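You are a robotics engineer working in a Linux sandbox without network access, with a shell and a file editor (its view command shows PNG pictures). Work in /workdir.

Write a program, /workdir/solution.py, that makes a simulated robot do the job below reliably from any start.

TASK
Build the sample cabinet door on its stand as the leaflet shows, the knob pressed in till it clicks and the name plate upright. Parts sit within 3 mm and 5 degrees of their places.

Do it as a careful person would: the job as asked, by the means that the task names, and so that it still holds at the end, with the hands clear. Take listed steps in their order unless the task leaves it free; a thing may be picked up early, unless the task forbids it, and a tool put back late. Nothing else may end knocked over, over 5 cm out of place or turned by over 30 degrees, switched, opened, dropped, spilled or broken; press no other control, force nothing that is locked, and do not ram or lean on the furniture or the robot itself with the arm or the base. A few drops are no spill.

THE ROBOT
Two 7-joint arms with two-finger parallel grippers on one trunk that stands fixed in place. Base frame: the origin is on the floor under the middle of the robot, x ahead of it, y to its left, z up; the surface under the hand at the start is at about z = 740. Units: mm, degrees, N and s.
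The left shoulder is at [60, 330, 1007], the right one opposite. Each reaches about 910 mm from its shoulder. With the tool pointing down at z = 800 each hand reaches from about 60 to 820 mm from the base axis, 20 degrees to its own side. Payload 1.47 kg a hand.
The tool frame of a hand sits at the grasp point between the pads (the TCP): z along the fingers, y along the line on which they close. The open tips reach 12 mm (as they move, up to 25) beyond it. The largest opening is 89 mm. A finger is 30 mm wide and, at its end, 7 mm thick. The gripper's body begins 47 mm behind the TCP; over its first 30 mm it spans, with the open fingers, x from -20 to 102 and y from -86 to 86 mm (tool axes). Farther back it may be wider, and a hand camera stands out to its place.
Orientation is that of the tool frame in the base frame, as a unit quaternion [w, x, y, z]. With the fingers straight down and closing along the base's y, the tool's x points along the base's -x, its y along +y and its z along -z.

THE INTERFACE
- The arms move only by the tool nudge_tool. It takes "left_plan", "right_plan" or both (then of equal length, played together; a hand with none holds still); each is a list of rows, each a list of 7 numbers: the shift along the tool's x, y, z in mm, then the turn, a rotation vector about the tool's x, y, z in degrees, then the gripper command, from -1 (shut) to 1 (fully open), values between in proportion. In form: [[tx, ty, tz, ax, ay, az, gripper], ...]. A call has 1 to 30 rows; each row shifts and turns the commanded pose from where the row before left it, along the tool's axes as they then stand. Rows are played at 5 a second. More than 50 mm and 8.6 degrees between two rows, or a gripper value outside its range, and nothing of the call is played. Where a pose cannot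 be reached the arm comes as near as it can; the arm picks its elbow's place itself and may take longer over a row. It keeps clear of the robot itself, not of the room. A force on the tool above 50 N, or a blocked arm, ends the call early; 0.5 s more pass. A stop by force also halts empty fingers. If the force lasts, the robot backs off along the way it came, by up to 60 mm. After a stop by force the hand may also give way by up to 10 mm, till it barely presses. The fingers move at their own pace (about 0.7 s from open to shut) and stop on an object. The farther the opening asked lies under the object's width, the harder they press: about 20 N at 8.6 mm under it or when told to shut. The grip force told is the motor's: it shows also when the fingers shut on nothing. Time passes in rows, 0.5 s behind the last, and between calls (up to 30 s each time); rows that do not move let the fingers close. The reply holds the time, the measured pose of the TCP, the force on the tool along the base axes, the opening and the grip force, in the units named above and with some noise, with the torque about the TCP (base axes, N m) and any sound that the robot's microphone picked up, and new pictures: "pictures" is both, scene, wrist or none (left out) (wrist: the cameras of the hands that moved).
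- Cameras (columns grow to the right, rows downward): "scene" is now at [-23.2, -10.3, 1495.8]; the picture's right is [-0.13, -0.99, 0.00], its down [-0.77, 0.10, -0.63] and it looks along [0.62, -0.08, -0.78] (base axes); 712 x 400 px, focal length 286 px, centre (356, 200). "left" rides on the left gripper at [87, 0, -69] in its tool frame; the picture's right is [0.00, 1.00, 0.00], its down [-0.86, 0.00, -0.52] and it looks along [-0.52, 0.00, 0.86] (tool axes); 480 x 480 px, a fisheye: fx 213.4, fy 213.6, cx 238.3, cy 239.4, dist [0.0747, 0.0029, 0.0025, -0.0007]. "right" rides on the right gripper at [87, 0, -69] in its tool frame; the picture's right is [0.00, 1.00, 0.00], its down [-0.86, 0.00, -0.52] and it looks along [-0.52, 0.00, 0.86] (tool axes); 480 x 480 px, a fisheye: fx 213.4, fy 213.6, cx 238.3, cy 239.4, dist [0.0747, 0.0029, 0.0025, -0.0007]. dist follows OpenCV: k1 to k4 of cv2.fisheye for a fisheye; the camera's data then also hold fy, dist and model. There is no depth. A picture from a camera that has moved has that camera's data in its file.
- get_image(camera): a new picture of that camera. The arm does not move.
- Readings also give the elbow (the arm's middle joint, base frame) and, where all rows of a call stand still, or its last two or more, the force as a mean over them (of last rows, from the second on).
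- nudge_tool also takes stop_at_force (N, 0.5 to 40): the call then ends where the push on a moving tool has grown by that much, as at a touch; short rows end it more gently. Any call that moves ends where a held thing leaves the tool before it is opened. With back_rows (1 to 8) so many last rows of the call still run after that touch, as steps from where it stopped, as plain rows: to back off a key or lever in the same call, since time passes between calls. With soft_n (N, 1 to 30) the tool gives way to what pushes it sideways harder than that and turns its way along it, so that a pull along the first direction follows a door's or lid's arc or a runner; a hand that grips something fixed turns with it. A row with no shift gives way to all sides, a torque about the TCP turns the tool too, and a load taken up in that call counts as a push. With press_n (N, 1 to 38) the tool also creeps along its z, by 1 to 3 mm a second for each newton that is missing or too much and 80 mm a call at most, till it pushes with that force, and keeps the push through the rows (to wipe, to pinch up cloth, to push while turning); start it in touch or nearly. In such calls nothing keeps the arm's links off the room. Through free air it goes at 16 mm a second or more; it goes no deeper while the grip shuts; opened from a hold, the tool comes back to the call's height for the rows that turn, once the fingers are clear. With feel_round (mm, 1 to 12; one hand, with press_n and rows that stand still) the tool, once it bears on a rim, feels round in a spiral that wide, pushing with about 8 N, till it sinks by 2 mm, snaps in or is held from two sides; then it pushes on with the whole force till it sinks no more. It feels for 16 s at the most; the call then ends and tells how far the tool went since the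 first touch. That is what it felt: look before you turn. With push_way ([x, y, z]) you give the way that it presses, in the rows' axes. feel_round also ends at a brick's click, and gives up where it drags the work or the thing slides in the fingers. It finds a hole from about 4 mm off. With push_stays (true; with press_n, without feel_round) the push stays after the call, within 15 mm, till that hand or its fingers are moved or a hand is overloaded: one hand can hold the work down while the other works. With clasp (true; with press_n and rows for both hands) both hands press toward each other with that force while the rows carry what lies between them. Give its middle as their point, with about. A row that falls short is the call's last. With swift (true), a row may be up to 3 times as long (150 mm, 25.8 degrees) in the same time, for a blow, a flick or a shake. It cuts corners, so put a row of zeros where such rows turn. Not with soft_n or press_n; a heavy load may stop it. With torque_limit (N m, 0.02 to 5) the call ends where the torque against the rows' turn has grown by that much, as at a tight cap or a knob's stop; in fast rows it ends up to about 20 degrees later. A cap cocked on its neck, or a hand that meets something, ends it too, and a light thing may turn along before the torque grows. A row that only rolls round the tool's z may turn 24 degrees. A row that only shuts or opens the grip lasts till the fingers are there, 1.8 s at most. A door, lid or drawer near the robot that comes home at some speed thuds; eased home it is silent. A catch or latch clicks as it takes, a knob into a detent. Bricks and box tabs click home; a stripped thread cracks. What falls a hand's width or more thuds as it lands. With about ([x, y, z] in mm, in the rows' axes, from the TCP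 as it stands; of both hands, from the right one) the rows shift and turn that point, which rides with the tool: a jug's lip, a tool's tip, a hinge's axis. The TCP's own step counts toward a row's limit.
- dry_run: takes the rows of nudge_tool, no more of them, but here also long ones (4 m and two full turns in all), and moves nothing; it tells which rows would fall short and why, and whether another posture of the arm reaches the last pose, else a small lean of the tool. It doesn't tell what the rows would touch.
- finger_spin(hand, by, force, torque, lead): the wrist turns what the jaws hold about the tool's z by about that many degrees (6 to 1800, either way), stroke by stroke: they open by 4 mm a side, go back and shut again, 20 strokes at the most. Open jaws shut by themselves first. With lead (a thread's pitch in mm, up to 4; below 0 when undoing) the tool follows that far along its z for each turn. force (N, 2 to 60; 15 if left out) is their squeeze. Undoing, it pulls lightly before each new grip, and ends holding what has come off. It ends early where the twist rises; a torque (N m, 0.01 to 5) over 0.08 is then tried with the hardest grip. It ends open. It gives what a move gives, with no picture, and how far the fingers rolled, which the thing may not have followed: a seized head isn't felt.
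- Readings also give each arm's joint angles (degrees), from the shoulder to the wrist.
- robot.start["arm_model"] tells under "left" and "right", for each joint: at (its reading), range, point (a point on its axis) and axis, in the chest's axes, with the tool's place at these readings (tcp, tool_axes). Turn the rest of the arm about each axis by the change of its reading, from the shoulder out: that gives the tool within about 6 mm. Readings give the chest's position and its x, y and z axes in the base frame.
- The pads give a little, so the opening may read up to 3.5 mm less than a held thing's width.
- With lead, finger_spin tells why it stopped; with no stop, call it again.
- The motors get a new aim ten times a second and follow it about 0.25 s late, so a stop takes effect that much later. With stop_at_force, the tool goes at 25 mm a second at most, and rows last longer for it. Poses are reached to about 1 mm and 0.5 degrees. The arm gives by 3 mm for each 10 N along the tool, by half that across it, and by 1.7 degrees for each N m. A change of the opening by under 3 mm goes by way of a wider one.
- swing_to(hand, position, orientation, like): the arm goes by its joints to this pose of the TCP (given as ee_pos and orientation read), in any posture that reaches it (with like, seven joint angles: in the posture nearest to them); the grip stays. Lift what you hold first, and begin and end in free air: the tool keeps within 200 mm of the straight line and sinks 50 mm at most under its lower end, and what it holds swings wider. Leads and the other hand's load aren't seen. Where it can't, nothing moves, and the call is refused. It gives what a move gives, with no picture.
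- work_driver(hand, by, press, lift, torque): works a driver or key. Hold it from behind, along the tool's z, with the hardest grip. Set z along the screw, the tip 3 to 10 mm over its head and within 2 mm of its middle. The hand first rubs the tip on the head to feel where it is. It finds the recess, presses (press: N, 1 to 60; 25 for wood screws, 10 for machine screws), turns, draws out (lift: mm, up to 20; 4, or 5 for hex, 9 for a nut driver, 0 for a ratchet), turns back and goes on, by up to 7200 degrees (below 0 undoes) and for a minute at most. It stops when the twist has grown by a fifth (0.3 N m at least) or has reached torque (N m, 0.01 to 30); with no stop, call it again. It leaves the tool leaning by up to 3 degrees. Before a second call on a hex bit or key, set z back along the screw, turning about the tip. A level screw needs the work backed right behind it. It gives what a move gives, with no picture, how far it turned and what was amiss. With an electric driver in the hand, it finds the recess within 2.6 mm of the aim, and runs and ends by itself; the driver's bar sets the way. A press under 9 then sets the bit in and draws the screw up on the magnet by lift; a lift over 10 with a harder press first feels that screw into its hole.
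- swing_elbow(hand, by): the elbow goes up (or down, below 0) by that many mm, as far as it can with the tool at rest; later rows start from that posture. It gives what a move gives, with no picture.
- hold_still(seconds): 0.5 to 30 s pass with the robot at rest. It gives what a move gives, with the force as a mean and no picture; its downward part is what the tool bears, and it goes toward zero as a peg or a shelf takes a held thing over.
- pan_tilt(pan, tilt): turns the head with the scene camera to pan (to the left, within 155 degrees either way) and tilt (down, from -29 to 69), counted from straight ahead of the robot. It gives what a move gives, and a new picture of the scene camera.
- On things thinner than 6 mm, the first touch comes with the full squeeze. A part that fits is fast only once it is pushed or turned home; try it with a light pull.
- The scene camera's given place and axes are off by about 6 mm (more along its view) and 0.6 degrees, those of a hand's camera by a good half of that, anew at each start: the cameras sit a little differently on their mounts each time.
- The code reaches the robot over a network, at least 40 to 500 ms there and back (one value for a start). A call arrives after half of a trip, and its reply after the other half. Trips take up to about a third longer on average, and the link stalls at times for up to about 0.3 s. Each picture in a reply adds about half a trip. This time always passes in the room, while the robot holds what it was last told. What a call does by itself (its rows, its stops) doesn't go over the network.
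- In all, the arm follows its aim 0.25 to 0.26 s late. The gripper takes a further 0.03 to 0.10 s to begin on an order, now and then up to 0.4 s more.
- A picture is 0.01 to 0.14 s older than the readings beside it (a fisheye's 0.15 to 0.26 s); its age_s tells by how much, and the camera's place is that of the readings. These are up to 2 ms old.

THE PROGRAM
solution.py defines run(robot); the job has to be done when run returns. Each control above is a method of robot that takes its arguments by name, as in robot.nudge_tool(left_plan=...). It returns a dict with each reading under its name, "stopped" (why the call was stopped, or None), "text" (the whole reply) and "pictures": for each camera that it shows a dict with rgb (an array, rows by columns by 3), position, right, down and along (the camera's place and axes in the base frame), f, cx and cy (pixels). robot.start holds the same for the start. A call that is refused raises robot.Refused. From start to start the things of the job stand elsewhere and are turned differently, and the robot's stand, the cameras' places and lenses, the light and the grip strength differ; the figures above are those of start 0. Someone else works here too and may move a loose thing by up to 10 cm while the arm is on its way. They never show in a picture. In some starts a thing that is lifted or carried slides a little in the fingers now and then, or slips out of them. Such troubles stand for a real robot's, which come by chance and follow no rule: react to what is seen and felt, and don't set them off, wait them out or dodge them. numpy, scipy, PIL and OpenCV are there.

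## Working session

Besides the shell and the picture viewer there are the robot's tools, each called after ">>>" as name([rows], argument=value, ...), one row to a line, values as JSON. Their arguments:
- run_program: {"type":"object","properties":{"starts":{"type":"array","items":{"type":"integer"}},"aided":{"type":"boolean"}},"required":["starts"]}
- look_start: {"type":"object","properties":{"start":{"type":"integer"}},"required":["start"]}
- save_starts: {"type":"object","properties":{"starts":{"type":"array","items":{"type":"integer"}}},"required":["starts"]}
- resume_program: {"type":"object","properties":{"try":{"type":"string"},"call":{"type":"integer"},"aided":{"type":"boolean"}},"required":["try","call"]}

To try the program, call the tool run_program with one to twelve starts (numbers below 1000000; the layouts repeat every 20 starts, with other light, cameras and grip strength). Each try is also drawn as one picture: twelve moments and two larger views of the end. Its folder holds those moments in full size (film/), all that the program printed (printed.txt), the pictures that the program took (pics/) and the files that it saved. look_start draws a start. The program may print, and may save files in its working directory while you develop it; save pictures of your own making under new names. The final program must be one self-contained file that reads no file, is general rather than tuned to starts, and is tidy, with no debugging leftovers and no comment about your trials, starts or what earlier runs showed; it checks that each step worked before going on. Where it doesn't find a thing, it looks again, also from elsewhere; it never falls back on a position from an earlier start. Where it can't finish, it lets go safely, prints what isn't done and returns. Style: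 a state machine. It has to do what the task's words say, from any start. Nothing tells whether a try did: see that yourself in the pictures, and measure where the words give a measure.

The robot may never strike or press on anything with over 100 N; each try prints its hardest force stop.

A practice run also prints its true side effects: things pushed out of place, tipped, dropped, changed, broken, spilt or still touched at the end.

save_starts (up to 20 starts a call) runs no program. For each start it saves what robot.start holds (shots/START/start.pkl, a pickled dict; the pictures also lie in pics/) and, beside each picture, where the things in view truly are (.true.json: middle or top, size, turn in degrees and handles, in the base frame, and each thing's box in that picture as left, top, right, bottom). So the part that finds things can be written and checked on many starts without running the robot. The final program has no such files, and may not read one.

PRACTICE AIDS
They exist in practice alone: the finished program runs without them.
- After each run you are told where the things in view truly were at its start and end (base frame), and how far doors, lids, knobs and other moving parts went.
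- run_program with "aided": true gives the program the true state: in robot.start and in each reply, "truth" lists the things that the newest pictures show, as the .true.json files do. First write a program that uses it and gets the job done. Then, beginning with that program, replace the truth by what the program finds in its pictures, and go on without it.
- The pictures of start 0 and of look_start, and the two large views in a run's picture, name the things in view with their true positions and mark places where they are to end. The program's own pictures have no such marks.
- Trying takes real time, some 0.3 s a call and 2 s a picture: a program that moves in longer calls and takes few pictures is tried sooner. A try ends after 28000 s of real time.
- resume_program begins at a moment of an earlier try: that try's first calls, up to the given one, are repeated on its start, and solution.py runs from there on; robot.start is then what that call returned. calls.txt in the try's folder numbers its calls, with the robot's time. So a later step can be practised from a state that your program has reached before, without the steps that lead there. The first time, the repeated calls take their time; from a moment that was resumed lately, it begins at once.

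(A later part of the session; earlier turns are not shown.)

View /workdir/pics/m0.png

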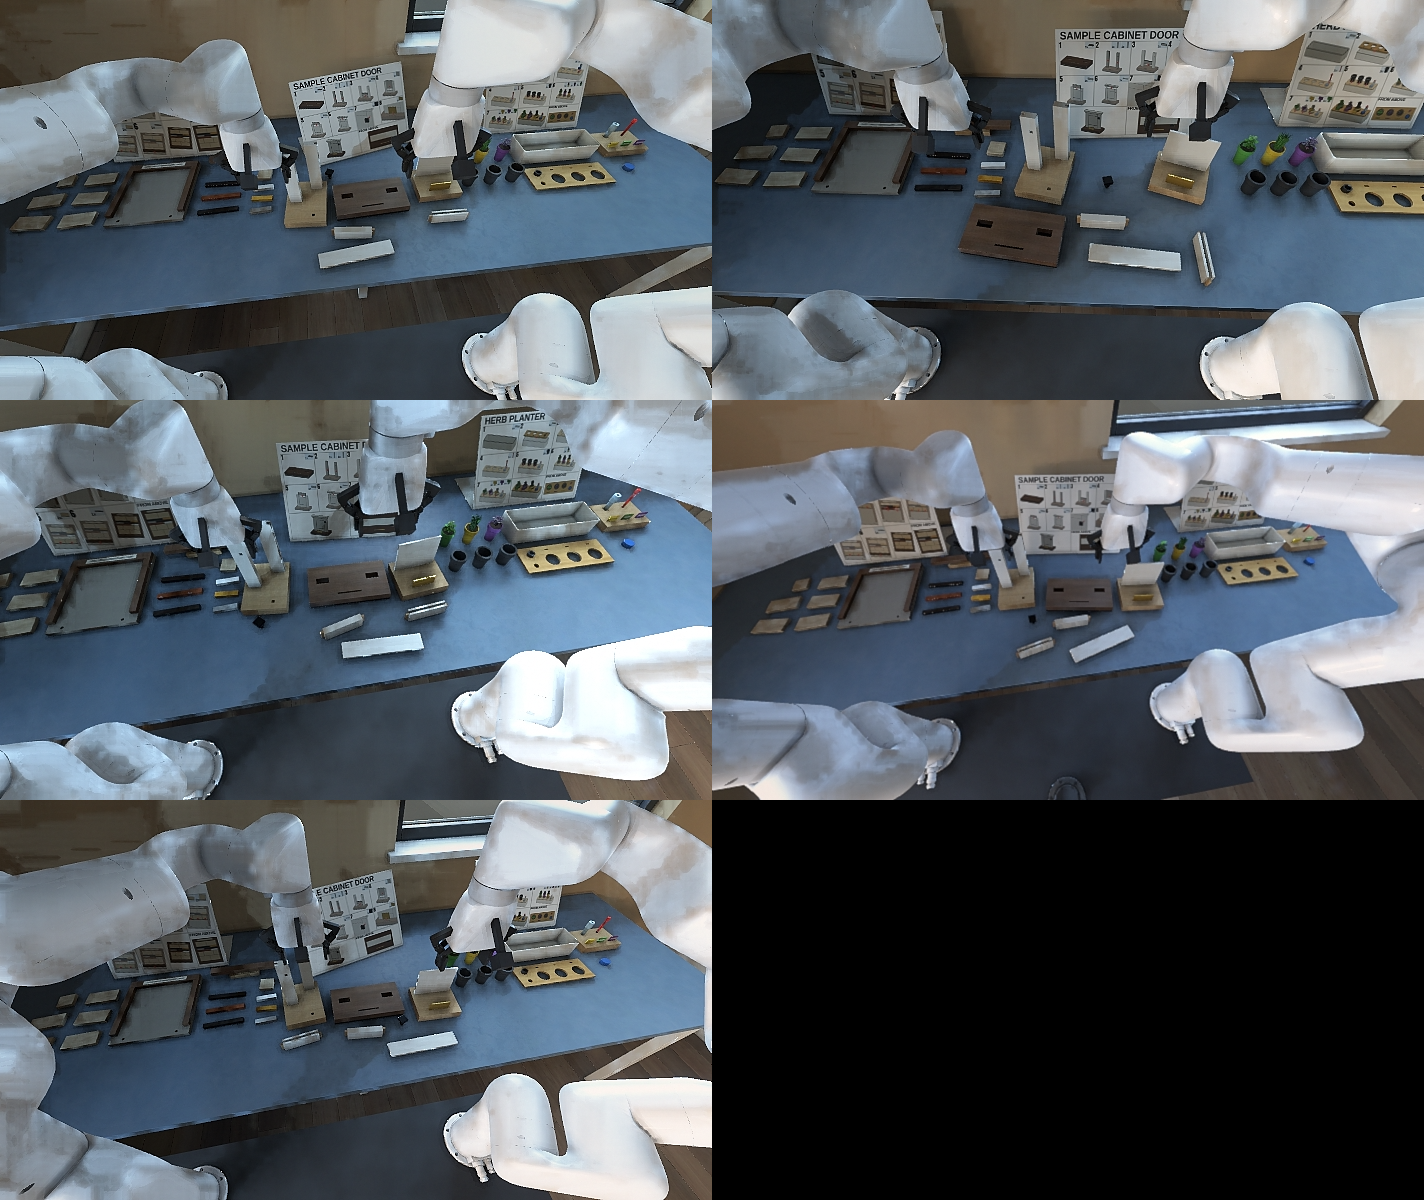

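View /workdir/pics/m1.png

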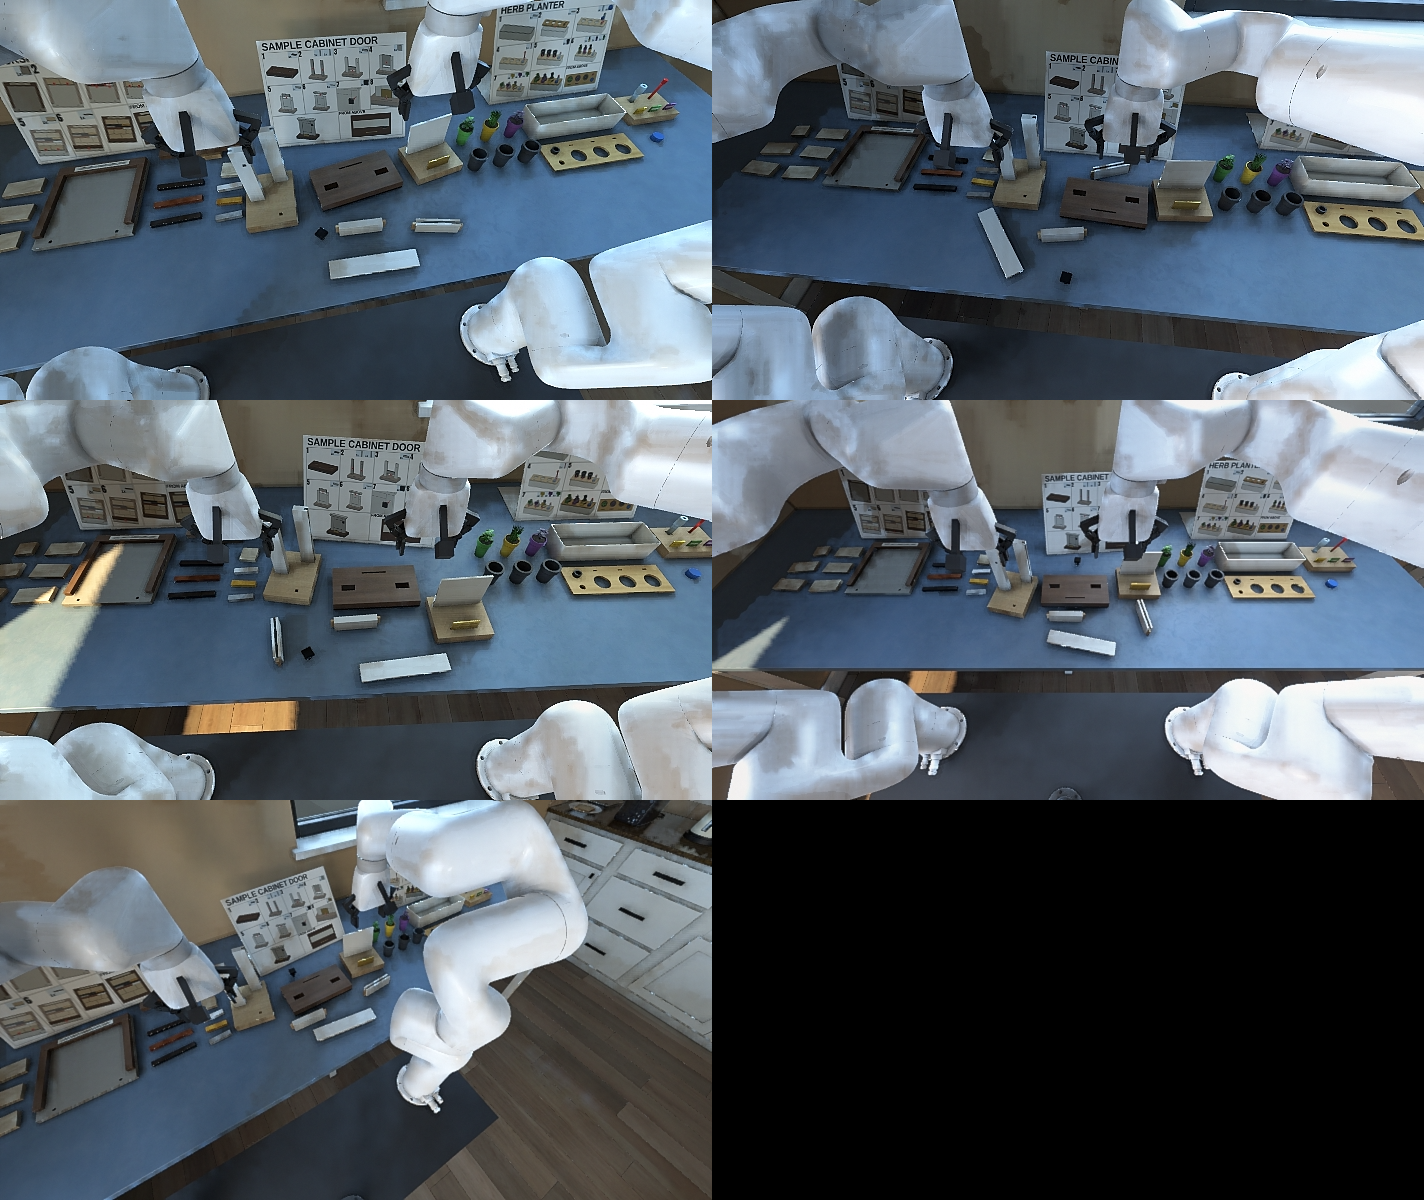

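View /workdir/pics/leaf.png

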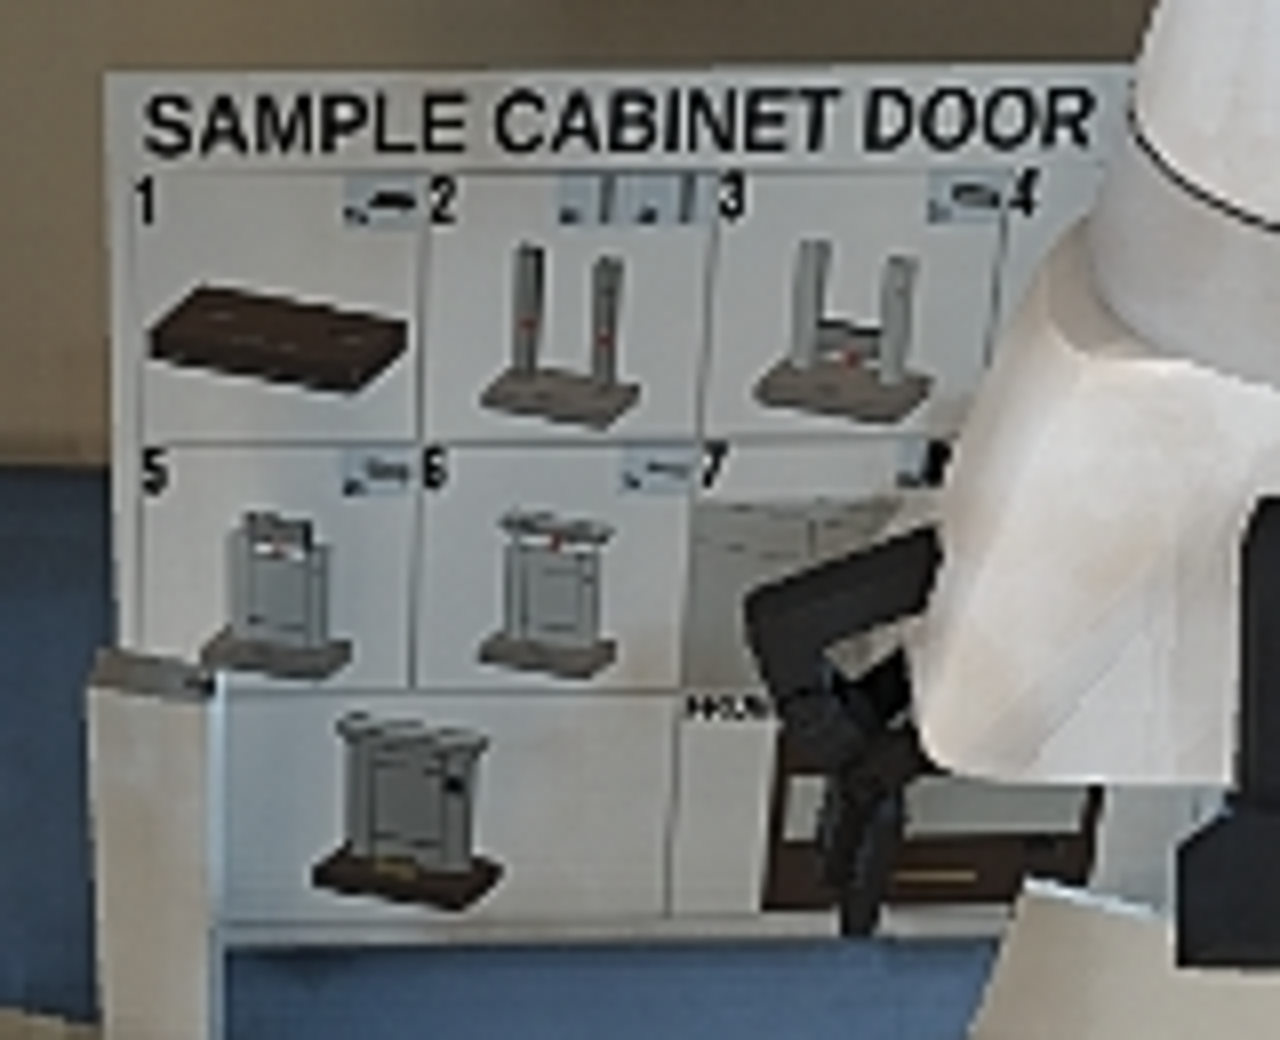

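View /workdir/pics/m2.png

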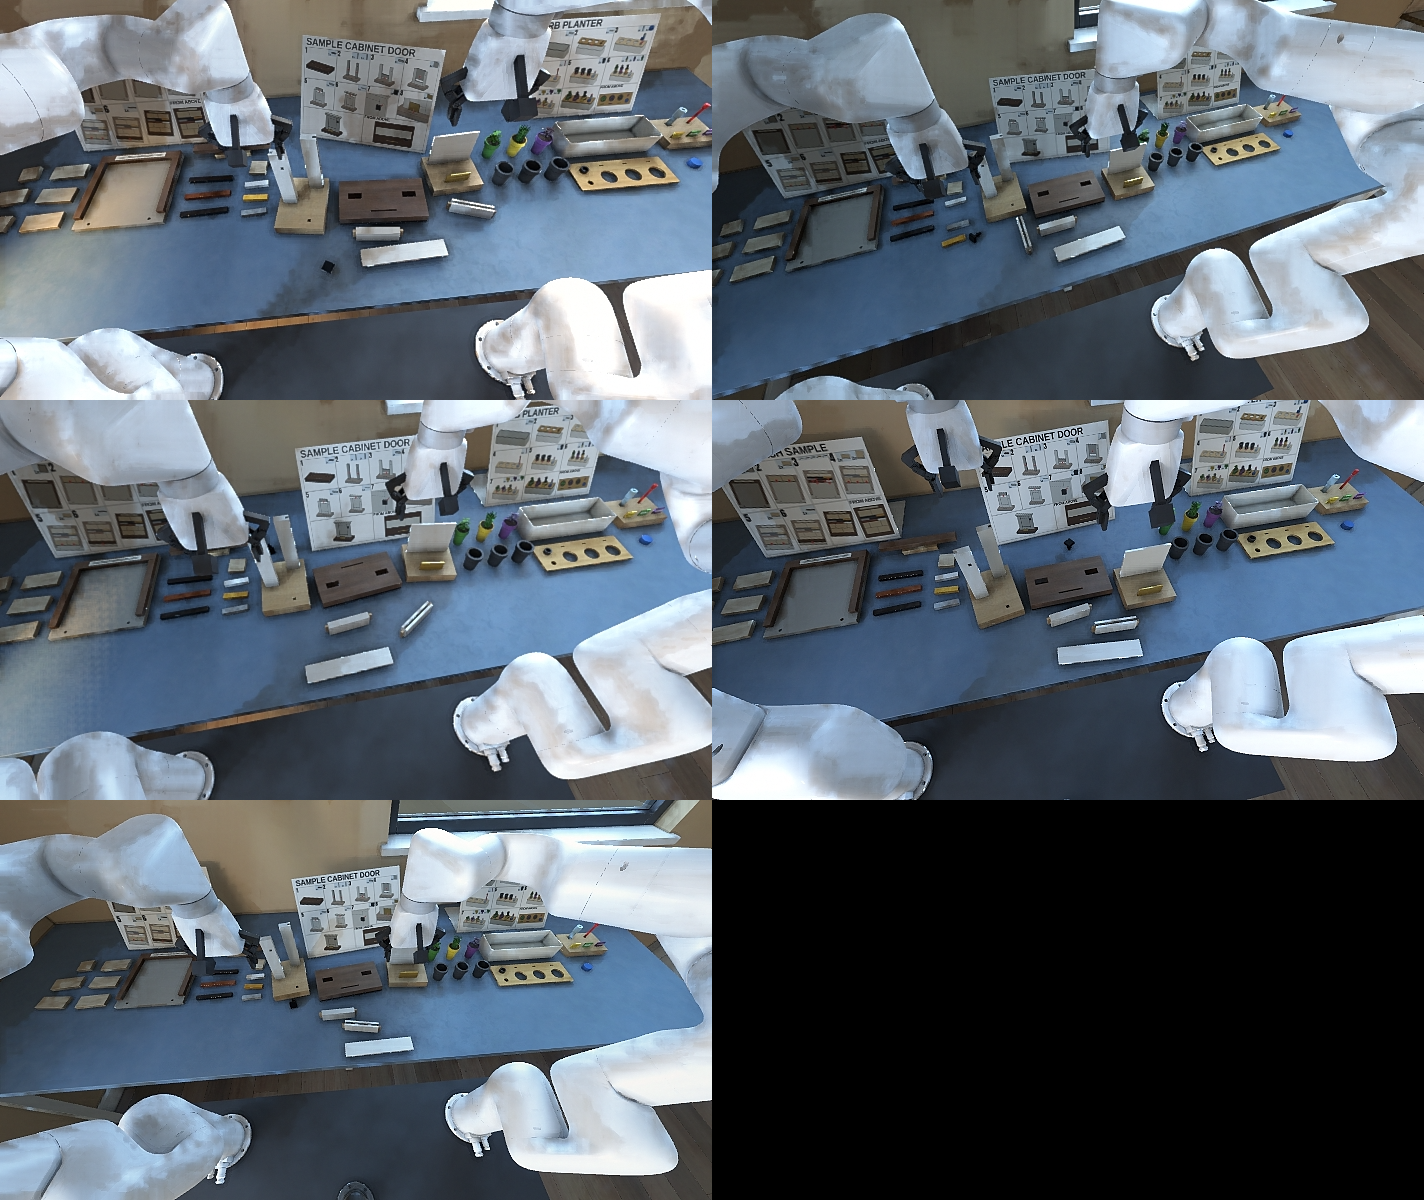

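View /workdir/pics/m3.png

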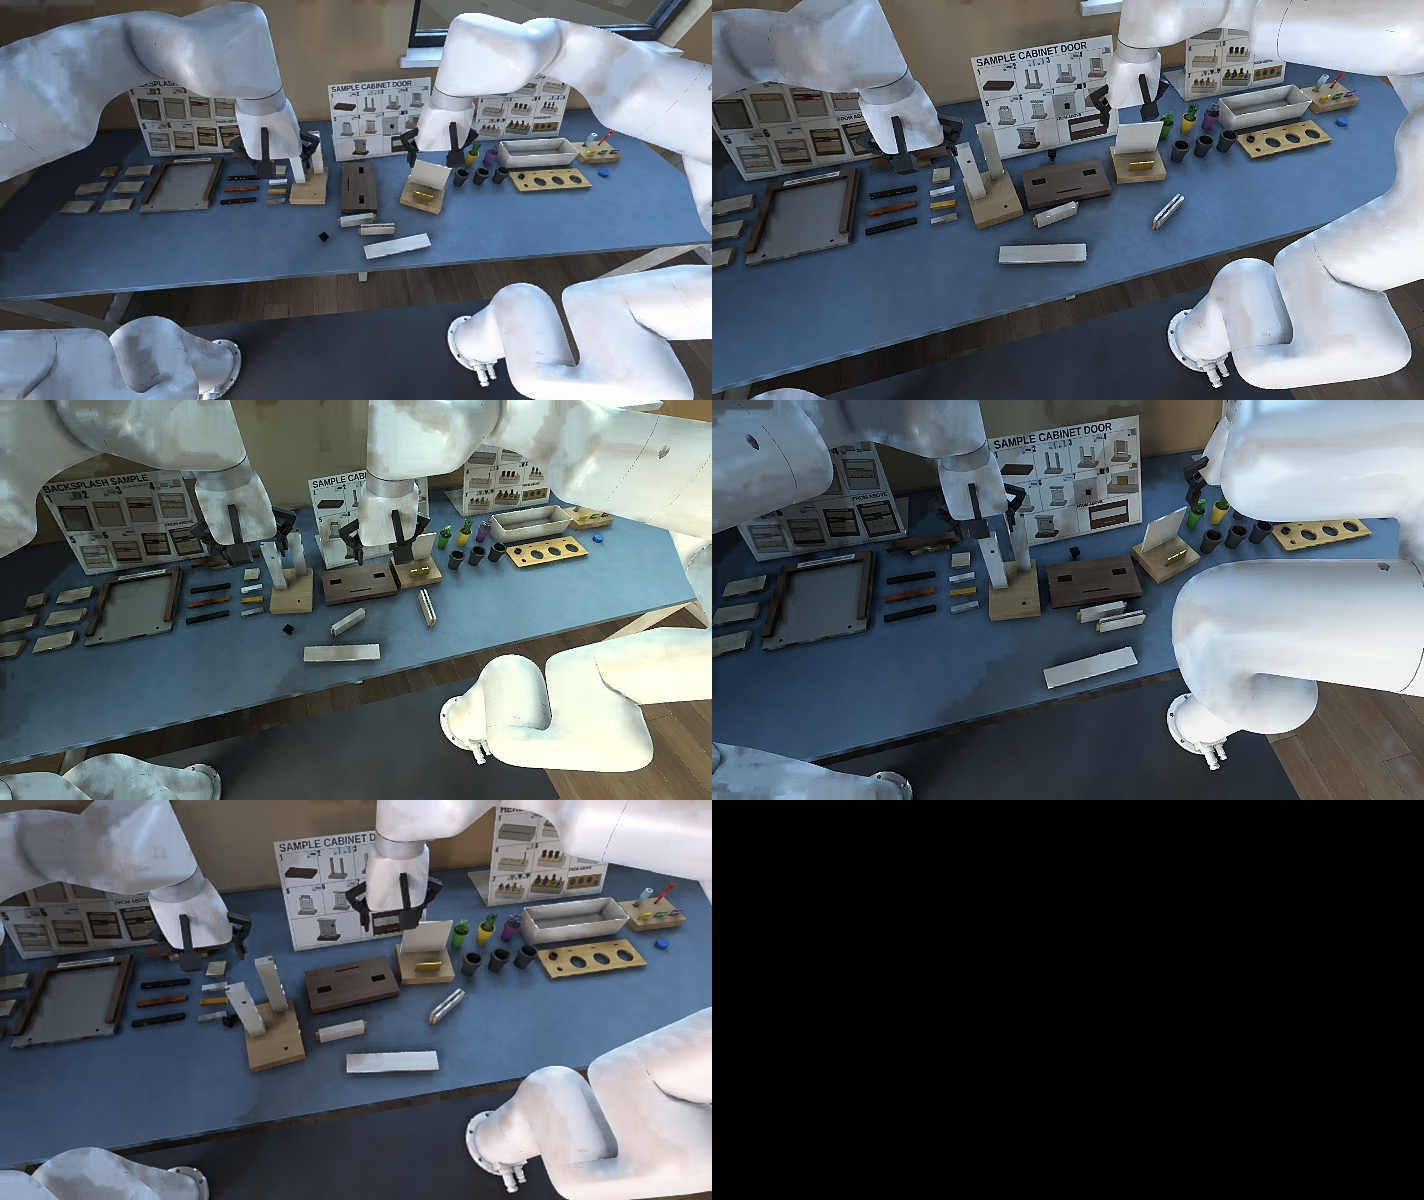

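```bash
cd /workdir; grep -o '{"name": "leaflet[^}]*}' shots/*/pics/*.true.json; python3 -c "
import pickle
for s in range(20):
    d=pickle.load(open(f'shots/{s}/start.pkl','rb'))
    print(s,d['left_ee_pos'],d['right_ee_pos'],d['chest position'],d['head pan, tilt'],d['scene']['f'],d['left']['f'],d['left']['cx'],d['left']['cy'],d['left']['dist'],d['right']['f'], d['left_joint angles'][-1], d['right_joint angles'][-1])
print(d.keys())
"
```

```text
shots/12/pics/000_left.true.json:{"name": "leaflet", "centre": [764.0, -209.0, 873.0], "size": [420.0, 193.0, 265.0], "yaw": -89.0, "tilt": 0, "foot_top_z": [740.0, 1005.0], "box": [25, 273, 196, 409]}
shots/12/pics/000_right.true.json:{"name": "leaflet", "centre": [764.0, -209.0, 873.0], "size": [420.0, 193.0, 265.0], "yaw": -89.0, "tilt": 0, "foot_top_z": [740.0, 1005.0], "box": [150, 263, 351, 370]}
shots/12/pics/000_scene.true.json:{"name": "leaflet", "centre": [764.0, -209.0, 873.0], "size": [420.0, 193.0, 265.0], "yaw": -89.0, "tilt": 0, "foot_top_z": [740.0, 1005.0], "box": [295, 35, 435, 151]}Traceback (most recent call last):
  File "<string>", line 5, in <module>
    print(s,d['left_ee_pos'],d['right_ee_pos'],d['chest position'],d['head pan, tilt'],d['scene']['f'],d['left']['f'],d['left']['cx'],d['left']['cy'],d['left']['dist'],d['right']['f'], d['left_joint angles'][-1], d['right_joint angles'][-1])
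                                                                                       ~^^^^^^^^^
KeyError: 'scene'
```

```bash
cd /workdir; python3 -c "
import pickle
for s in range(20):
    d=pickle.load(open(f'shots/{s}/start.pkl','rb'))
    p=d['pictures']
    print(s,d['left_ee_pos'],d['right_ee_pos'],d['chest position'],d['head pan, tilt'],p['scene']['position'],p['scene']['f'],p['left']['f'],p['left']['cx'],p['left']['cy'],p['left']['dist'],p['right']['f'], d['left_joint angles'], d['right_joint angles'])
print(d.keys())
"
```

```text
0 [439.7, 145.1, 1033.4] [339.2, -195.7, 1123.7] [0.2, 0.1, 1007.1] [-7.4, 51.3] [ -23.2  -10.3 1495.8] 285.6 213.4 238.3 239.4 [ 0.0747  0.0029  0.0025 -0.0007] 213.4 [40.2, -11.3, -13.0, 117.7, -2.6, 73.3, -151.8] [66.4, -36.5, -26.3, 119.2, -15.4, 94.3, -136.4]
1 [401.0, 230.9, 1036.9] [424.0, -185.7, 1055.2] [0.1, -0.1, 1006.8] [1.5, 56.0] [ -27.7    1.9 1489.6] 327.1 213.4 238.3 239.4 [ 0.0747  0.0029  0.0025 -0.0007] 213.4 [36.7, -25.4, -16.9, 128.8, -7.4, 75.8, -156.8] [82.6, -28.6, -48.5, 118.9, -21.3, 81.5, -138.8]
2 [427.8, 177.1, 1021.6] [366.3, -138.6, 1110.7] [-0.0, -0.1, 1006.8] [-10.2, 56.9] [ -29.9  -13.  1488.3] 292.2 213.4 238.3 239.4 [ 0.0747  0.0029  0.0025 -0.0007] 213.4 [39.1, -16.0, -14.7, 123.9, -4.2, 71.7, -153.7] [57.4, -23.6, -19.4, 114.8, -7.7, 87.6, -140.2]
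3 [445.8, 123.6, 1028.4] [411.8, -211.1, 1018.3] [0.2, -0.0, 1007.1] [-8.2, 55.8] [ -28.2  -10.6 1489.7] 238.8 213.4 238.3 239.4 [ 0.0747  0.0029  0.0025 -0.0007] 213.4 [42.0, -8.1, -13.0, 115.4, -1.9, 72.5, -150.3] [78.9, -34.0, -48.2, 127.7, -25.3, 77.7, -138.2]
4 [462.7, 12.6, 1069.6] [338.3, -315.8, 1111.5] [-0.0, -0.1, 1007.1] [-10.6, 52.4] [ -25.   -14.4 1494.4] 266.4 213.4 238.3 239.4 [ 0.0747  0.0029  0.0025 -0.0007] 213.4 [26.6, 6.8, 12.6, 92.1, -1.5, 81.2, -140.7] [65.0, -52.0, -33.7, 123.9, -26.5, 101.6, -143.0]
5 [365.7, 140.1, 1086.3] [397.9, -236.2, 1103.4] [0.0, 0.1, 1006.9] [-11.2, 55.9] [ -29.   -14.4 1489.6] 317.8 213.4 238.3 239.4 [ 0.0747  0.0029  0.0025 -0.0007] 213.4 [61.3, -25.3, -22.9, 119.6, -9.6, 84.1, -138.6] [77.4, -37.5, -42.1, 116.7, -24.1, 92.7, -139.4]
6 [396.0, 239.4, 1052.0] [459.4, -56.0, 1026.9] [0.1, 0.2, 1007.0] [6.4, 53.2] [ -25.1    8.7 1493.3] 316.1 213.4 238.3 239.4 [ 0.0747  0.0029  0.0025 -0.0007] 213.4 [52.9, -30.3, -29.5, 127.1, -14.6, 80.2, -150.6] [29.0, 1.1, 5.5, 105.8, -0.1, 73.1, -145.4]
7 [424.1, 185.2, 1041.4] [430.5, -170.0, 1028.9] [-0.0, -0.0, 1007.0] [-2.9, 54.1] [ -25.6   -3.9 1492. ] 322.9 213.4 238.3 239.4 [ 0.0747  0.0029  0.0025 -0.0007] 213.4 [39.1, -17.6, -15.1, 122.0, -4.7, 75.1, -154.1] [82.5, -24.3, -49.9, 121.1, -19.0, 75.9, -140.0]
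8 [348.9, 177.9, 1104.3] [373.5, -117.4, 1103.3] [0.2, -0.0, 1007.1] [0.2, 55.1] [-2.6700e+01  3.0000e-01  1.4907e+03] 247.5 213.4 238.3 239.4 [ 0.0747  0.0029  0.0025 -0.0007] 213.4 [62.5, -32.7, -24.3, 121.0, -12.9, 89.3, -138.2] [54.6, -19.8, -16.5, 113.5, -5.5, 85.6, -140.5]
9 [385.4, 68.1, 1051.9] [476.0, -407.6, 1046.7] [-0.1, -0.1, 1007.0] [-31.5, 54.3] [ -37.   -39.9 1491.8] 247.2 213.4 238.3 239.4 [ 0.0747  0.0029  0.0025 -0.0007] 213.4 [33.5, -11.9, 4.7, 115.6, 1.0, 76.3, -142.0] [-58.7, -15.3, 42.6, 115.2, 10.6, 76.4, 160.3]
10 [435.6, 156.5, 1018.8] [382.1, -261.2, 1123.8] [0.1, 0.1, 1007.0] [-5.8, 55.5] [ -27.5   -7.6 1490.1] 311.1 213.4 238.3 239.4 [ 0.0747  0.0029  0.0025 -0.0007] 213.4 [39.7, -12.7, -13.6, 121.4, -3.1, 71.0, -152.5] [74.8, -41.3, -39.1, 115.6, -24.9, 97.8, -140.1]
11 [378.4, 100.8, 1088.4] [396.2, -239.2, 1074.7] [0.1, 0.2, 1007.0] [-17.0, 53.3] [ -28.   -22.5 1493.1] 272.6 213.4 238.3 239.4 [ 0.0747  0.0029  0.0025 -0.0007] 213.4 [50.7, -17.1, -12.6, 114.0, -3.7, 82.7, -140.8] [76.3, -39.2, -42.9, 122.1, -25.5, 88.9, -138.9]
12 [367.2, 135.7, 1076.3] [443.1, -248.7, 1059.1] [0.0, -0.1, 1007.0] [-10.5, 56.9] [ -29.9  -13.4 1488.4] 300.5 213.4 238.3 239.4 [ 0.0747  0.0029  0.0025 -0.0007] 213.4 [61.3, -24.7, -22.9, 120.8, -9.5, 82.3, -138.5] [93.7, -44.2, -57.1, 116.5, -35.9, 91.1, -135.0]
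13 [495.7, 78.2, 1111.7] [333.7, -205.2, 1123.6] [0.0, 0.0, 1006.8] [-11.8, 58.5] [ -32.   -14.6 1486.4] 298.1 213.4 238.3 239.4 [ 0.0747  0.0029  0.0025 -0.0007] 213.4 [9.2, 6.3, 22.7, 86.1, -2.5, 88.1, -148.2] [65.8, -38.5, -25.9, 120.3, -15.9, 95.1, -136.5]
14 [390.4, 248.4, 1067.1] [426.8, -178.8, 1023.4] [-0.2, -0.1, 1007.1] [-5.3, 55.3] [ -27.2   -7.  1490.4] 239.0 213.4 238.3 239.4 [ 0.0747  0.0029  0.0025 -0.0007] 213.4 [35.1, -28.4, -16.4, 126.0, -7.8, 81.5, -158.3] [81.9, -26.4, -49.8, 123.0, -20.5, 75.7, -139.4]
15 [375.8, 110.3, 1110.8] [401.1, -230.8, 1085.7] [0.0, 0.2, 1007.2] [-5.2, 51.7] [ -23.3   -7.2 1495.3] 248.4 213.4 238.3 239.4 [ 0.0747  0.0029  0.0025 -0.0007] 213.4 [51.4, -18.1, -13.5, 111.2, -4.2, 86.5, -141.2] [77.5, -37.1, -43.2, 119.3, -24.4, 89.6, -139.1]
16 [444.0, 130.3, 1052.3] [493.0, -292.4, 1018.1] [-0.1, 0.1, 1007.0] [-15.8, 54.6] [ -29.   -20.6 1491.4] 320.4 213.4 238.3 239.4 [ 0.0747  0.0029  0.0025 -0.0007] 213.4 [53.0, -10.0, -23.4, 112.7, -4.0, 76.5, -149.1] [72.6, -18.3, -60.1, 117.0, -16.6, 73.1, -161.3]
17 [385.0, 72.0, 1123.4] [353.1, -169.0, 1096.0] [-0.2, 0.0, 1007.0] [-13.9, 54.4] [ -28.1  -18.3 1491.5] 274.0 213.4 238.3 239.4 [ 0.0747  0.0029  0.0025 -0.0007] 213.4 [39.7, -11.3, -1.1, 103.3, -0.2, 88.0, -141.3] [63.2, -31.3, -24.9, 121.4, -12.6, 87.5, -137.8]
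18 [462.2, 25.8, 1025.0] [410.1, -426.1, 1055.9] [0.1, -0.0, 1007.0] [-14.1, 56.9] [ -30.9  -17.9 1488.3] 325.3 213.4 238.3 239.4 [ 0.0747  0.0029  0.0025 -0.0007] 213.4 [25.9, 5.0, 11.7, 101.6, -1.1, 73.4, -142.1] [-71.5, -33.6, 42.7, 123.4, 22.2, 83.1, 143.3]
19 [426.8, 179.0, 1030.4] [435.3, -158.1, 1055.8] [0.0, -0.1, 1007.0] [-9.4, 56.0] [ -28.6  -12.1 1489.5] 327.4 213.4 238.3 239.4 [ 0.0747  0.0029  0.0025 -0.0007] 213.4 [39.1, -16.5, -14.8, 122.8, -4.3, 73.2, -153.8] [85.7, -22.7, -50.9, 115.4, -17.8, 79.8, -139.6]
dict_keys(['stopped', 'text', 'time', 'left_ee_pos', 'left_orientation', 'left_contact_force', 'left_ft_torque', 'left_opening', 'left_gripper_force', 'left_joint angles', 'left_elbow', 'right_ee_pos', 'right_orientation', 'right_contact_force', 'right_ft_torque', 'right_opening', 'right_gripper_force', 'right_joint angles', 'right_elbow', 'chest position', 'chest axes', 'head pan, tilt', 'pictures', 'arm_model'])
```

```bash
mkdir -p /workdir/dev && cd /workdir && cat > dev/base.py <<'E'
import numpy as np, pickle, time
from scipy.spatial.transform import Rotation as Rot

def quat_R(q): return Rot.from_quat([q[1],q[2],q[3],q[0]]).as_matrix()
def R_quat(R):
    x,y,z,w=Rot.from_matrix(R).as_quat(); return [w,x,y,z]
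def Rz(a): return Rot.from_euler('z',a,degrees=True).as_matrix()
def Ry(a): return Rot.from_euler('y',a,degrees=True).as_matrix()
def Rx(a): return Rot.from_euler('x',a,degrees=True).as_matrix()
DOWN=np.diag([-1.,1,-1])
CAM=np.array([87.,0,-69]); ALONG=np.array([-0.5166,0,0.8562])
class Bot:
    def __init__(s,robot):
        s.r=robot; s.last=robot.start; s.grip={'left':1.,'right':1.}; s.shots=[]
    def pose(s,h): return np.array(s.last[h+'_ee_pos']),quat_R(s.last[h+'_orientation'])
    def rows(s,h,p,R,step=45,ang=8,p0=None,R0=None):
        if p0 is None: p0,R0=s.pose(h)
        rv=Rot.from_matrix(R0.T@R).as_rotvec(degrees=True)
        n=max(1,int(np.ceil(max(np.linalg.norm(p-p0)/step,np.linalg.norm(rv)/ang))))
        out=[];Rc=R0
        for i in range(n):
            out.append([*(Rc.T@(p-p0)/n),*(rv/n),s.grip[h]])
            Rc=Rc@Rot.from_rotvec(rv/n,degrees=True).as_matrix()
        return [[float(x) for x in r] for r in out]
    def go(s,h,p,R,pictures=None,step=45,ang=8,**kw):
        p=np.array(p,float)
        rows=s.rows(h,p,R,step,ang)
        while rows:
            s.last=s.r.nudge_tool(**{h+'_plan':rows[:30]},**kw); rows=rows[30:]
            if s.last['stopped']: print('STOP',s.last['stopped']); break
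        p1,R1=s.pose(h)
        print(h,'go',np.round(p,1),'err',np.round(p1-p,1),np.round(Rot.from_matrix(R1@R.T).as_rotvec(degrees=True),2),'t',s.last['time'],s.last[h+'_joint angles'])
        return s.last
    def shot(s,h,tag=''):
        s.last=s.r.get_image(camera=h)
        s.shots.append((tag,h,s.last))
        return s.last
    def look(s,h,target,dist,yaw=0,pitch=0,tag=''):
        R=Rz(yaw)@Ry(-pitch)@DOWN
        c=np.array(target,float)-R@ALONG*dist
        s.go(h,c-R@CAM,R); s.r.hold_still(seconds=0.5)
        return s.shot(h,tag)
    def save(s,name='shots.pkl'): pickle.dump(s.shots,open(name,'wb'))
E
cat > dev/e1.py <<'E'
def run(robot):
    b=Bot(robot)
    print(robot.start['truth'] if 'truth' in robot.start else None)
    b.go('left',[300,400,1100],DOWN)
    b.look('right',[720,-209,890],230,0,35,'leaf')
    print(b.last['text']); print(b.last.keys())
    b.look('right',[720,-300,930],150,0,35,'leaf')
    b.look('right',[720,-209,930],150,0,35,'leaf')
    b.look('right',[720,-100,930],150,0,35,'leaf')
    b.look('right',[700,-130,830],160,0,25,'leaf')
    b.look('right',[700,-230,830],160,0,25,'leaf')
    b.go('right',[450,-200,1000],DOWN)
    b.look('right',[517,-122,772],170,0,-10,'stand')
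    b.look('right',[349,-259,778],140,0,0,'rail')
    b.look('right',[368,-73,778],140,0,0,'rail')
    b.look('right',[251,-55,763],170,0,0,'crown')
    b.go('right',[400,-300,1000],DOWN)
    b.look('right',[505,-349,790],160,0,15,'plate')
    b.go('right',[350,-350,1100],DOWN)
    b.look('left',[550,100,950],180,0,0,'stiles')
    b.save()
E
cat dev/base.py dev/e1.py > solution.py
```

```text
(no output)
```

>>> run_program(starts=[12], aided=true)

```text
start 12: the program crashed; ended at 5 s after 4 calls; force stops 0; side effects: none; picture: runs/003_start12/film.png
truly, at the start (base frame, mm): sample stand middle [517.0, -122.0, 756.0], turned 97.0 degrees; plain stile middle [586.0, 60.0, 854.0], turned -89.0 degrees; drilled stile middle [532.0, 125.0, 854.0], turned -89.0 degrees; door rail middle [349.0, -259.0, 759.0], turned -55.0 degrees; door rail middle [368.0, -73.0, 759.0], turned -83.0 degrees; door panel middle [579.0, -359.0, 814.0], turned -98.0 degrees; crown moulding middle [251.0, -55.0, 751.0], turned 93.0 degrees; name plate middle [505.0, -349.0, 773.0], turned -98.0 degrees; square knob middle [687.0, 132.0, 758.0], turned -77.0 degrees; panel holder middle [544.0, -354.0, 754.0], turned -98.0 degrees; stile holder middle [528.0, 92.0, 755.0], turned -89.0 degrees; slate strip middle [476.0, 237.0, 746.0], turned -87.0 degrees; amber strip middle [526.0, 237.0, 746.0], turned -94.0 degrees; wick cup middle [516.0, -486.0, 769.0], turned -90.0 degrees; leaflet middle [764.0, -209.0, 873.0], turned -89.0 degrees; basil pot middle [621.0, -486.0, 791.0], turned -90.0 degrees
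truly, at the end (base frame, mm): sample stand middle [517.0, -122.0, 756.0], turned 97.0 degrees; plain stile middle [586.0, 60.0, 854.0], turned -89.0 degrees; drilled stile middle [532.0, 125.0, 854.0], turned -89.0 degrees; door rail middle [349.0, -259.0, 759.0], turned -55.0 degrees; door rail middle [368.0, -73.0, 759.0], turned -83.0 degrees; door panel middle [579.0, -359.0, 814.0], turned -98.0 degrees; crown moulding middle [251.0, -55.0, 751.0], turned 93.0 degrees; name plate middle [505.0, -349.0, 773.0], turned -98.0 degrees; square knob middle [687.0, 132.0, 758.0], turned -77.0 degrees; leaflet middle [764.0, -209.0, 873.0], turned -89.0 degrees; panel holder middle [544.0, -354.0, 754.0], turned -98.0 degrees; basil pot middle [621.0, -486.0, 791.0], turned -90.0 degrees; wick cup middle [516.0, -486.0, 769.0], turned -90.0 degrees; stile holder middle [528.0, 92.0, 755.0], turned -89.0 degrees; black strip middle [491.0, 377.0, 746.0], turned -88.0 degrees; chives pot middle [621.0, -568.0, 793.0], turned -10.0 degrees
0.0, 763.0]}, {'name': 'name plate', 'centre': [505.0, -349.0, 773.0], 'size': [70.0, 4.0, 50.0], 'yaw': -98.0, 'tilt': 0, 'foot_top_z': [748.0, 798.0]}, {'name': 'square knob', 'centre': [687.0, 132.0, 758.0], 'size': [26.0, 26.0, 37.0], 'yaw': -77.0, 'tilt': 180, 'foot_top_z': [740.0, 777.0]}, {'name': 'panel holder', 'centre': [544.0, -354.0, 754.0], 'size': [148.0, 130.0, 28.0], 'yaw': -98.0, 'tilt': 0, 'foot_top_z': [740.0, 768.0]}, {'name': 'stile holder', 'centre': [528.0, 92.0, 755.0], 'size': [130.0, 170.0, 30.0], 'yaw': -89.0, 'tilt': 0, 'foot_top_z': [740.0, 770.0]}, {'name': 'slate strip', 'centre': [476.0, 237.0, 746.0], 'size': [70.0, 16.0, 12.0], 'yaw': -87.0, 'tilt': 0, 'foot_top_z': [740.0, 752.0]}, {'name': 'amber strip',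 'centre': [526.0, 237.0, 746.0], 'size': [70.0, 16.0, 12.0], 'yaw': -94.0, 'tilt': 0, 'foot_top_z': [740.0, 752.0]}, {'name': 'wick cup', 'centre': [516.0, -486.0, 769.0], 'size': [52.0, 52.0, 59.0], 'yaw': -90.0, 'tilt': 0, 'foot_top_z': [740.0, 799.0]}, {'name': 'leaflet', 'centre': [764.0, -209.0, 873.0], 'size': [420.0, 193.0, 265.0], 'yaw': -89.0, 'tilt': 0, 'foot_top_z': [740.0, 1005.0]}, {'name': 'basil pot', 'centre': [621.0, -486.0, 791.0], 'size': [46.0, 46.0, 102.0], 'yaw': -90.0, 'tilt': 0, 'foot_top_z': [740.0, 842.0]}]
left go [ 300.  400. 1100.] err [ 1.  -0.8  0.8] [-0.11  0.    0.  ] t 2.2 [45.6, -58.0, -31.0, 128.8, -26.6, 103.4, -158.8]
right go [ 620.6 -209.   976.5] err [-1.9 -0.7  0.4] [-0.03  0.31  0.11] t 4.0 [110.5, -34.0, -88.0, 122.4, -72.1, 42.6, -117.7]
taken
dict_keys(['stopped', 'text', 'taken', 'truth', 'pictures'])
Traceback (most recent call last):
  File "solution.py", line 50, in run
    b.look('right',[720,-300,930],150,0,35,'leaf')
    ~~~~~~^^^^^^^^^^^^^^^^^^^^^^^^^^^^^^^^^^^^^^^^
  File "solution.py", line 41, in look
    s.go(h,c-R@CAM,R); s.r.hold_still(seconds=0.5)
    ~~~~^^^^^^^^^^^^^
  File "solution.py", line 27, in go
    rows=s.rows(h,p,R,step,ang)
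  File "solution.py", line 17, in rows
    if p0 is None: p0,R0=s.pose(h)
                         ~~~~~~^^^
  File "solution.py", line 15, in pose
    def pose(s,h): return np.array(s.last[h+'_ee_pos']),quat_R(s.last[h+'_orientation'])
                                   ~~~~~~^^^^^^^^^^^^^
KeyError: 'right_ee_pos'
```

```bash
cd /workdir && python3 - <<'E'
s=open('dev/base.py').read()
s=s.replace("""        s.last=s.r.get_image(camera=h)
        s.shots.append((tag,h,s.last))
        return s.last""","""        g=s.r.get_image(camera=h)
        s.shots.append((tag,h,{**s.last,**g}))
        return g""").replace("s.r.hold_still(seconds=0.5)","s.last=s.r.hold_still(seconds=0.5)")
open('dev/base.py','w').write(s)
E
sed -i '/truth/d' dev/e1.py; cat dev/base.py dev/e1.py > solution.py
```

```text
(no output)
```

>>> run_program(starts=[12], aided=true)

```text
start 12: the program ran to its end; ended at 49 s after 40 calls; force stops 0; side effects: none; picture: runs/004_start12/film.png
truly, at the start (base frame, mm): sample stand middle [517.0, -122.0, 756.0], turned 97.0 degrees; plain stile middle [586.0, 60.0, 854.0], turned -89.0 degrees; drilled stile middle [532.0, 125.0, 854.0], turned -89.0 degrees; door rail middle [349.0, -259.0, 759.0], turned -55.0 degrees; door rail middle [368.0, -73.0, 759.0], turned -83.0 degrees; door panel middle [579.0, -359.0, 814.0], turned -98.0 degrees; crown moulding middle [251.0, -55.0, 751.0], turned 93.0 degrees; name plate middle [505.0, -349.0, 773.0], turned -98.0 degrees; square knob middle [687.0, 132.0, 758.0], turned -77.0 degrees; panel holder middle [544.0, -354.0, 754.0], turned -98.0 degrees; stile holder middle [528.0, 92.0, 755.0], turned -89.0 degrees; slate strip middle [476.0, 237.0, 746.0], turned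 -87.0 degrees; amber strip middle [526.0, 237.0, 746.0], turned -94.0 degrees; wick cup middle [516.0, -486.0, 769.0], turned -90.0 degrees; leaflet middle [764.0, -209.0, 873.0], turned -89.0 degrees; basil pot middle [621.0, -486.0, 791.0], turned -90.0 degrees
truly, at the end (base frame, mm): sample stand middle [470.0, -140.0, 756.0], turned 97.0 degrees; plain stile middle [586.0, 60.0, 854.0], turned -89.0 degrees; drilled stile middle [532.0, 125.0, 854.0], turned -89.0 degrees; door rail middle [349.0, -259.0, 759.0], turned -55.0 degrees; door rail middle [368.0, -73.0, 759.0], turned -83.0 degrees; door panel middle [579.0, -359.0, 814.0], turned -98.0 degrees; crown moulding middle [251.0, -55.0, 751.0], turned 93.0 degrees; name plate middle [505.0, -349.0, 773.0], turned -98.0 degrees; square knob middle [687.0, 132.0, 758.0], turned -77.0 degrees; stile holder middle [528.0, 92.0, 755.0], turned -89.0 degrees; amber strip middle [526.0, 237.0, 746.0], turned -94.0 degrees; pearl strip middle [576.0, 237.0, 746.0], turned -88.0 degrees; slate strip middle [476.0, 237.0, 746.0], turned -87.0 degrees; square stone tile middle [641.0, 237.0, 746.0], turned -96.0 degrees; wick cup middle [516.0, -486.0, 769.0], turned -90.0 degrees; closing rail middle [726.0, 322.0, 759.0], turned -90.0 degrees
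6
right_gripper_force: 0.0
right_joint angles: [110.6, -33.9, -88.1, 122.4, -72.3, 42.3, -117.6]
right_elbow: [167.1, -465.6, 1250.4]
chest position: [0.0, -0.1, 1007.0]
chest axes: [[1.0, 0.0, 0.0], [0.0, 1.0, 0.0], [0.0, 0.0, 1.0]]
head pan, tilt: [-10.5, 56.9]
dict_keys(['stopped', 'text', 'time', 'left_ee_pos', 'left_orientation', 'left_contact_force', 'left_mean force', 'left_ft_torque', 'left_opening', 'left_gripper_force', 'left_joint angles', 'left_elbow', 'right_ee_pos', 'right_orientation', 'right_contact_force', 'right_mean force', 'right_ft_torque', 'right_opening', 'right_gripper_force', 'right_joint angles', 'right_elbow', 'chest position', 'chest axes', 'head pan, tilt', 'truth', 'pictures'])
right go [ 693.7 -300.   984.1] err [ 1.   3.  -0.2] [ 0.33 -0.17  0.1 ] t 7.1 [115.2, -42.6, -98.2, 109.0, -71.9, 43.0, -132.2]
right go [ 693.7 -209.   984.1] err [ 0.9 -3.   0.1] [-0.37 -0.17 -0.36] t 9.6 [128.2, -40.6, -101.5, 105.9, -73.6, 46.9, -122.8]
right go [ 693.7 -100.   984.1] err [ 2.  -1.1 -0. ] [-0.07  0.34 -0.14] t 13.0 [148.1, -43.2, -107.0, 96.4, -75.5, 54.5, -115.2]
right go [ 675.2 -130.   893.5] err [-0.9  0.1  1.2] [ 0.17 -0.18  0.27] t 15.7 [145.2, -49.3, -109.5, 101.0, -74.3, 53.9, -117.4]
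right go [ 675.2 -230.   893.5] err [-0.   3.4  0.5] [ 0.09 -0.07  0.14] t 19.2 [130.4, -47.4, -107.1, 107.5, -72.7, 48.8, -125.5]
right go [ 450. -200. 1000.] err [-0.3 -1.   1.4] [-0.34  0.34  0.11] t 23.2 [101.5, -41.2, -65.3, 121.5, -37.3, 81.4, -130.2]
right go [ 529.5 -122.   847.5] err [ 1.3  0.1 -1.4] [-0.01 -0.02 -0.11] t 24.9 [146.5, -49.4, -109.0, 102.9, -42.6, 73.4, -128.5]
right go [ 363.7 -259.   828.9] err [-1.4  0.3  0.4] [0.11 0.   0.11] t 27.9 [81.2, -45.4, -71.7, 155.4, -53.7, 56.8, -127.0]
right go [382.7 -73.  828.9] err [ 0.4 -0.8 -0.3] [ 0.   -0.23  0.  ] t 31.8 [133.8, -29.9, -94.6, 137.2, -41.8, 48.3, -110.9]
right go [250.2 -55.  839.6] err [0.9 1.  0.1] [ 0.   -0.23  0.  ] t 35.2 [120.7, -31.2, -67.5, 151.9, -39.9, 48.6, -94.6]
right go [ 400. -300. 1000.] err [-1.6 -0.3 -1.9] [0.23 0.34 0.  ] t 38.9 [84.0, -59.9, -54.4, 132.9, -44.4, 91.6, -132.6]
right go [ 491.6 -349.   856.8] err [2.2 1.1 0.7] [0.   0.05 0.  ] t 40.5 [85.5, -64.2, -81.8, 140.6, -78.9, 65.0, -131.0]
right go [ 350. -350. 1100.] err [ 1.9 -2.   0.6] [-0.23 -0.46  0.11] t 44.0 [74.1, -60.5, -39.5, 123.2, -35.8, 106.9, -139.9]
left go [ 544.   100.  1035.1] err [-0.1  2.3 -0.4] [ 0.    0.   -0.11] t 47.2 [64.0, 14.8, -44.8, 92.0, 10.6, 77.6, -162.3]
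```

```bash
cd /workdir && ls runs/004_start12 runs/004_start12/pics | head -70; cat runs/004_start12/calls.txt | head -8
```

```text
runs/004_start12:
calls.txt
film
film.png
pics
printed.txt
shots.pkl
solution.py

runs/004_start12/pics:
000_left.json
000_left.png
000_right.json
000_right.png
000_scene.json
000_scene.png
005_right.json
005_right.png
008_right.json
008_right.png
012_right.json
012_right.png
015_right.json
015_right.png
019_right.json
019_right.png
022_right.json
022_right.png
027_right.json
027_right.png
031_right.json
031_right.png
034_right.json
034_right.png
038_right.json
038_right.png
043_right.json
043_right.png
048_left.json
048_left.png
1 2.8 s nudge_tool
2 4.5 s nudge_tool
3 5.6 s hold_still
4 5.8 s get_image
5 7.1 s nudge_tool
6 8.3 s hold_still
7 8.4 s get_image
8 9.6 s nudge_tool
```

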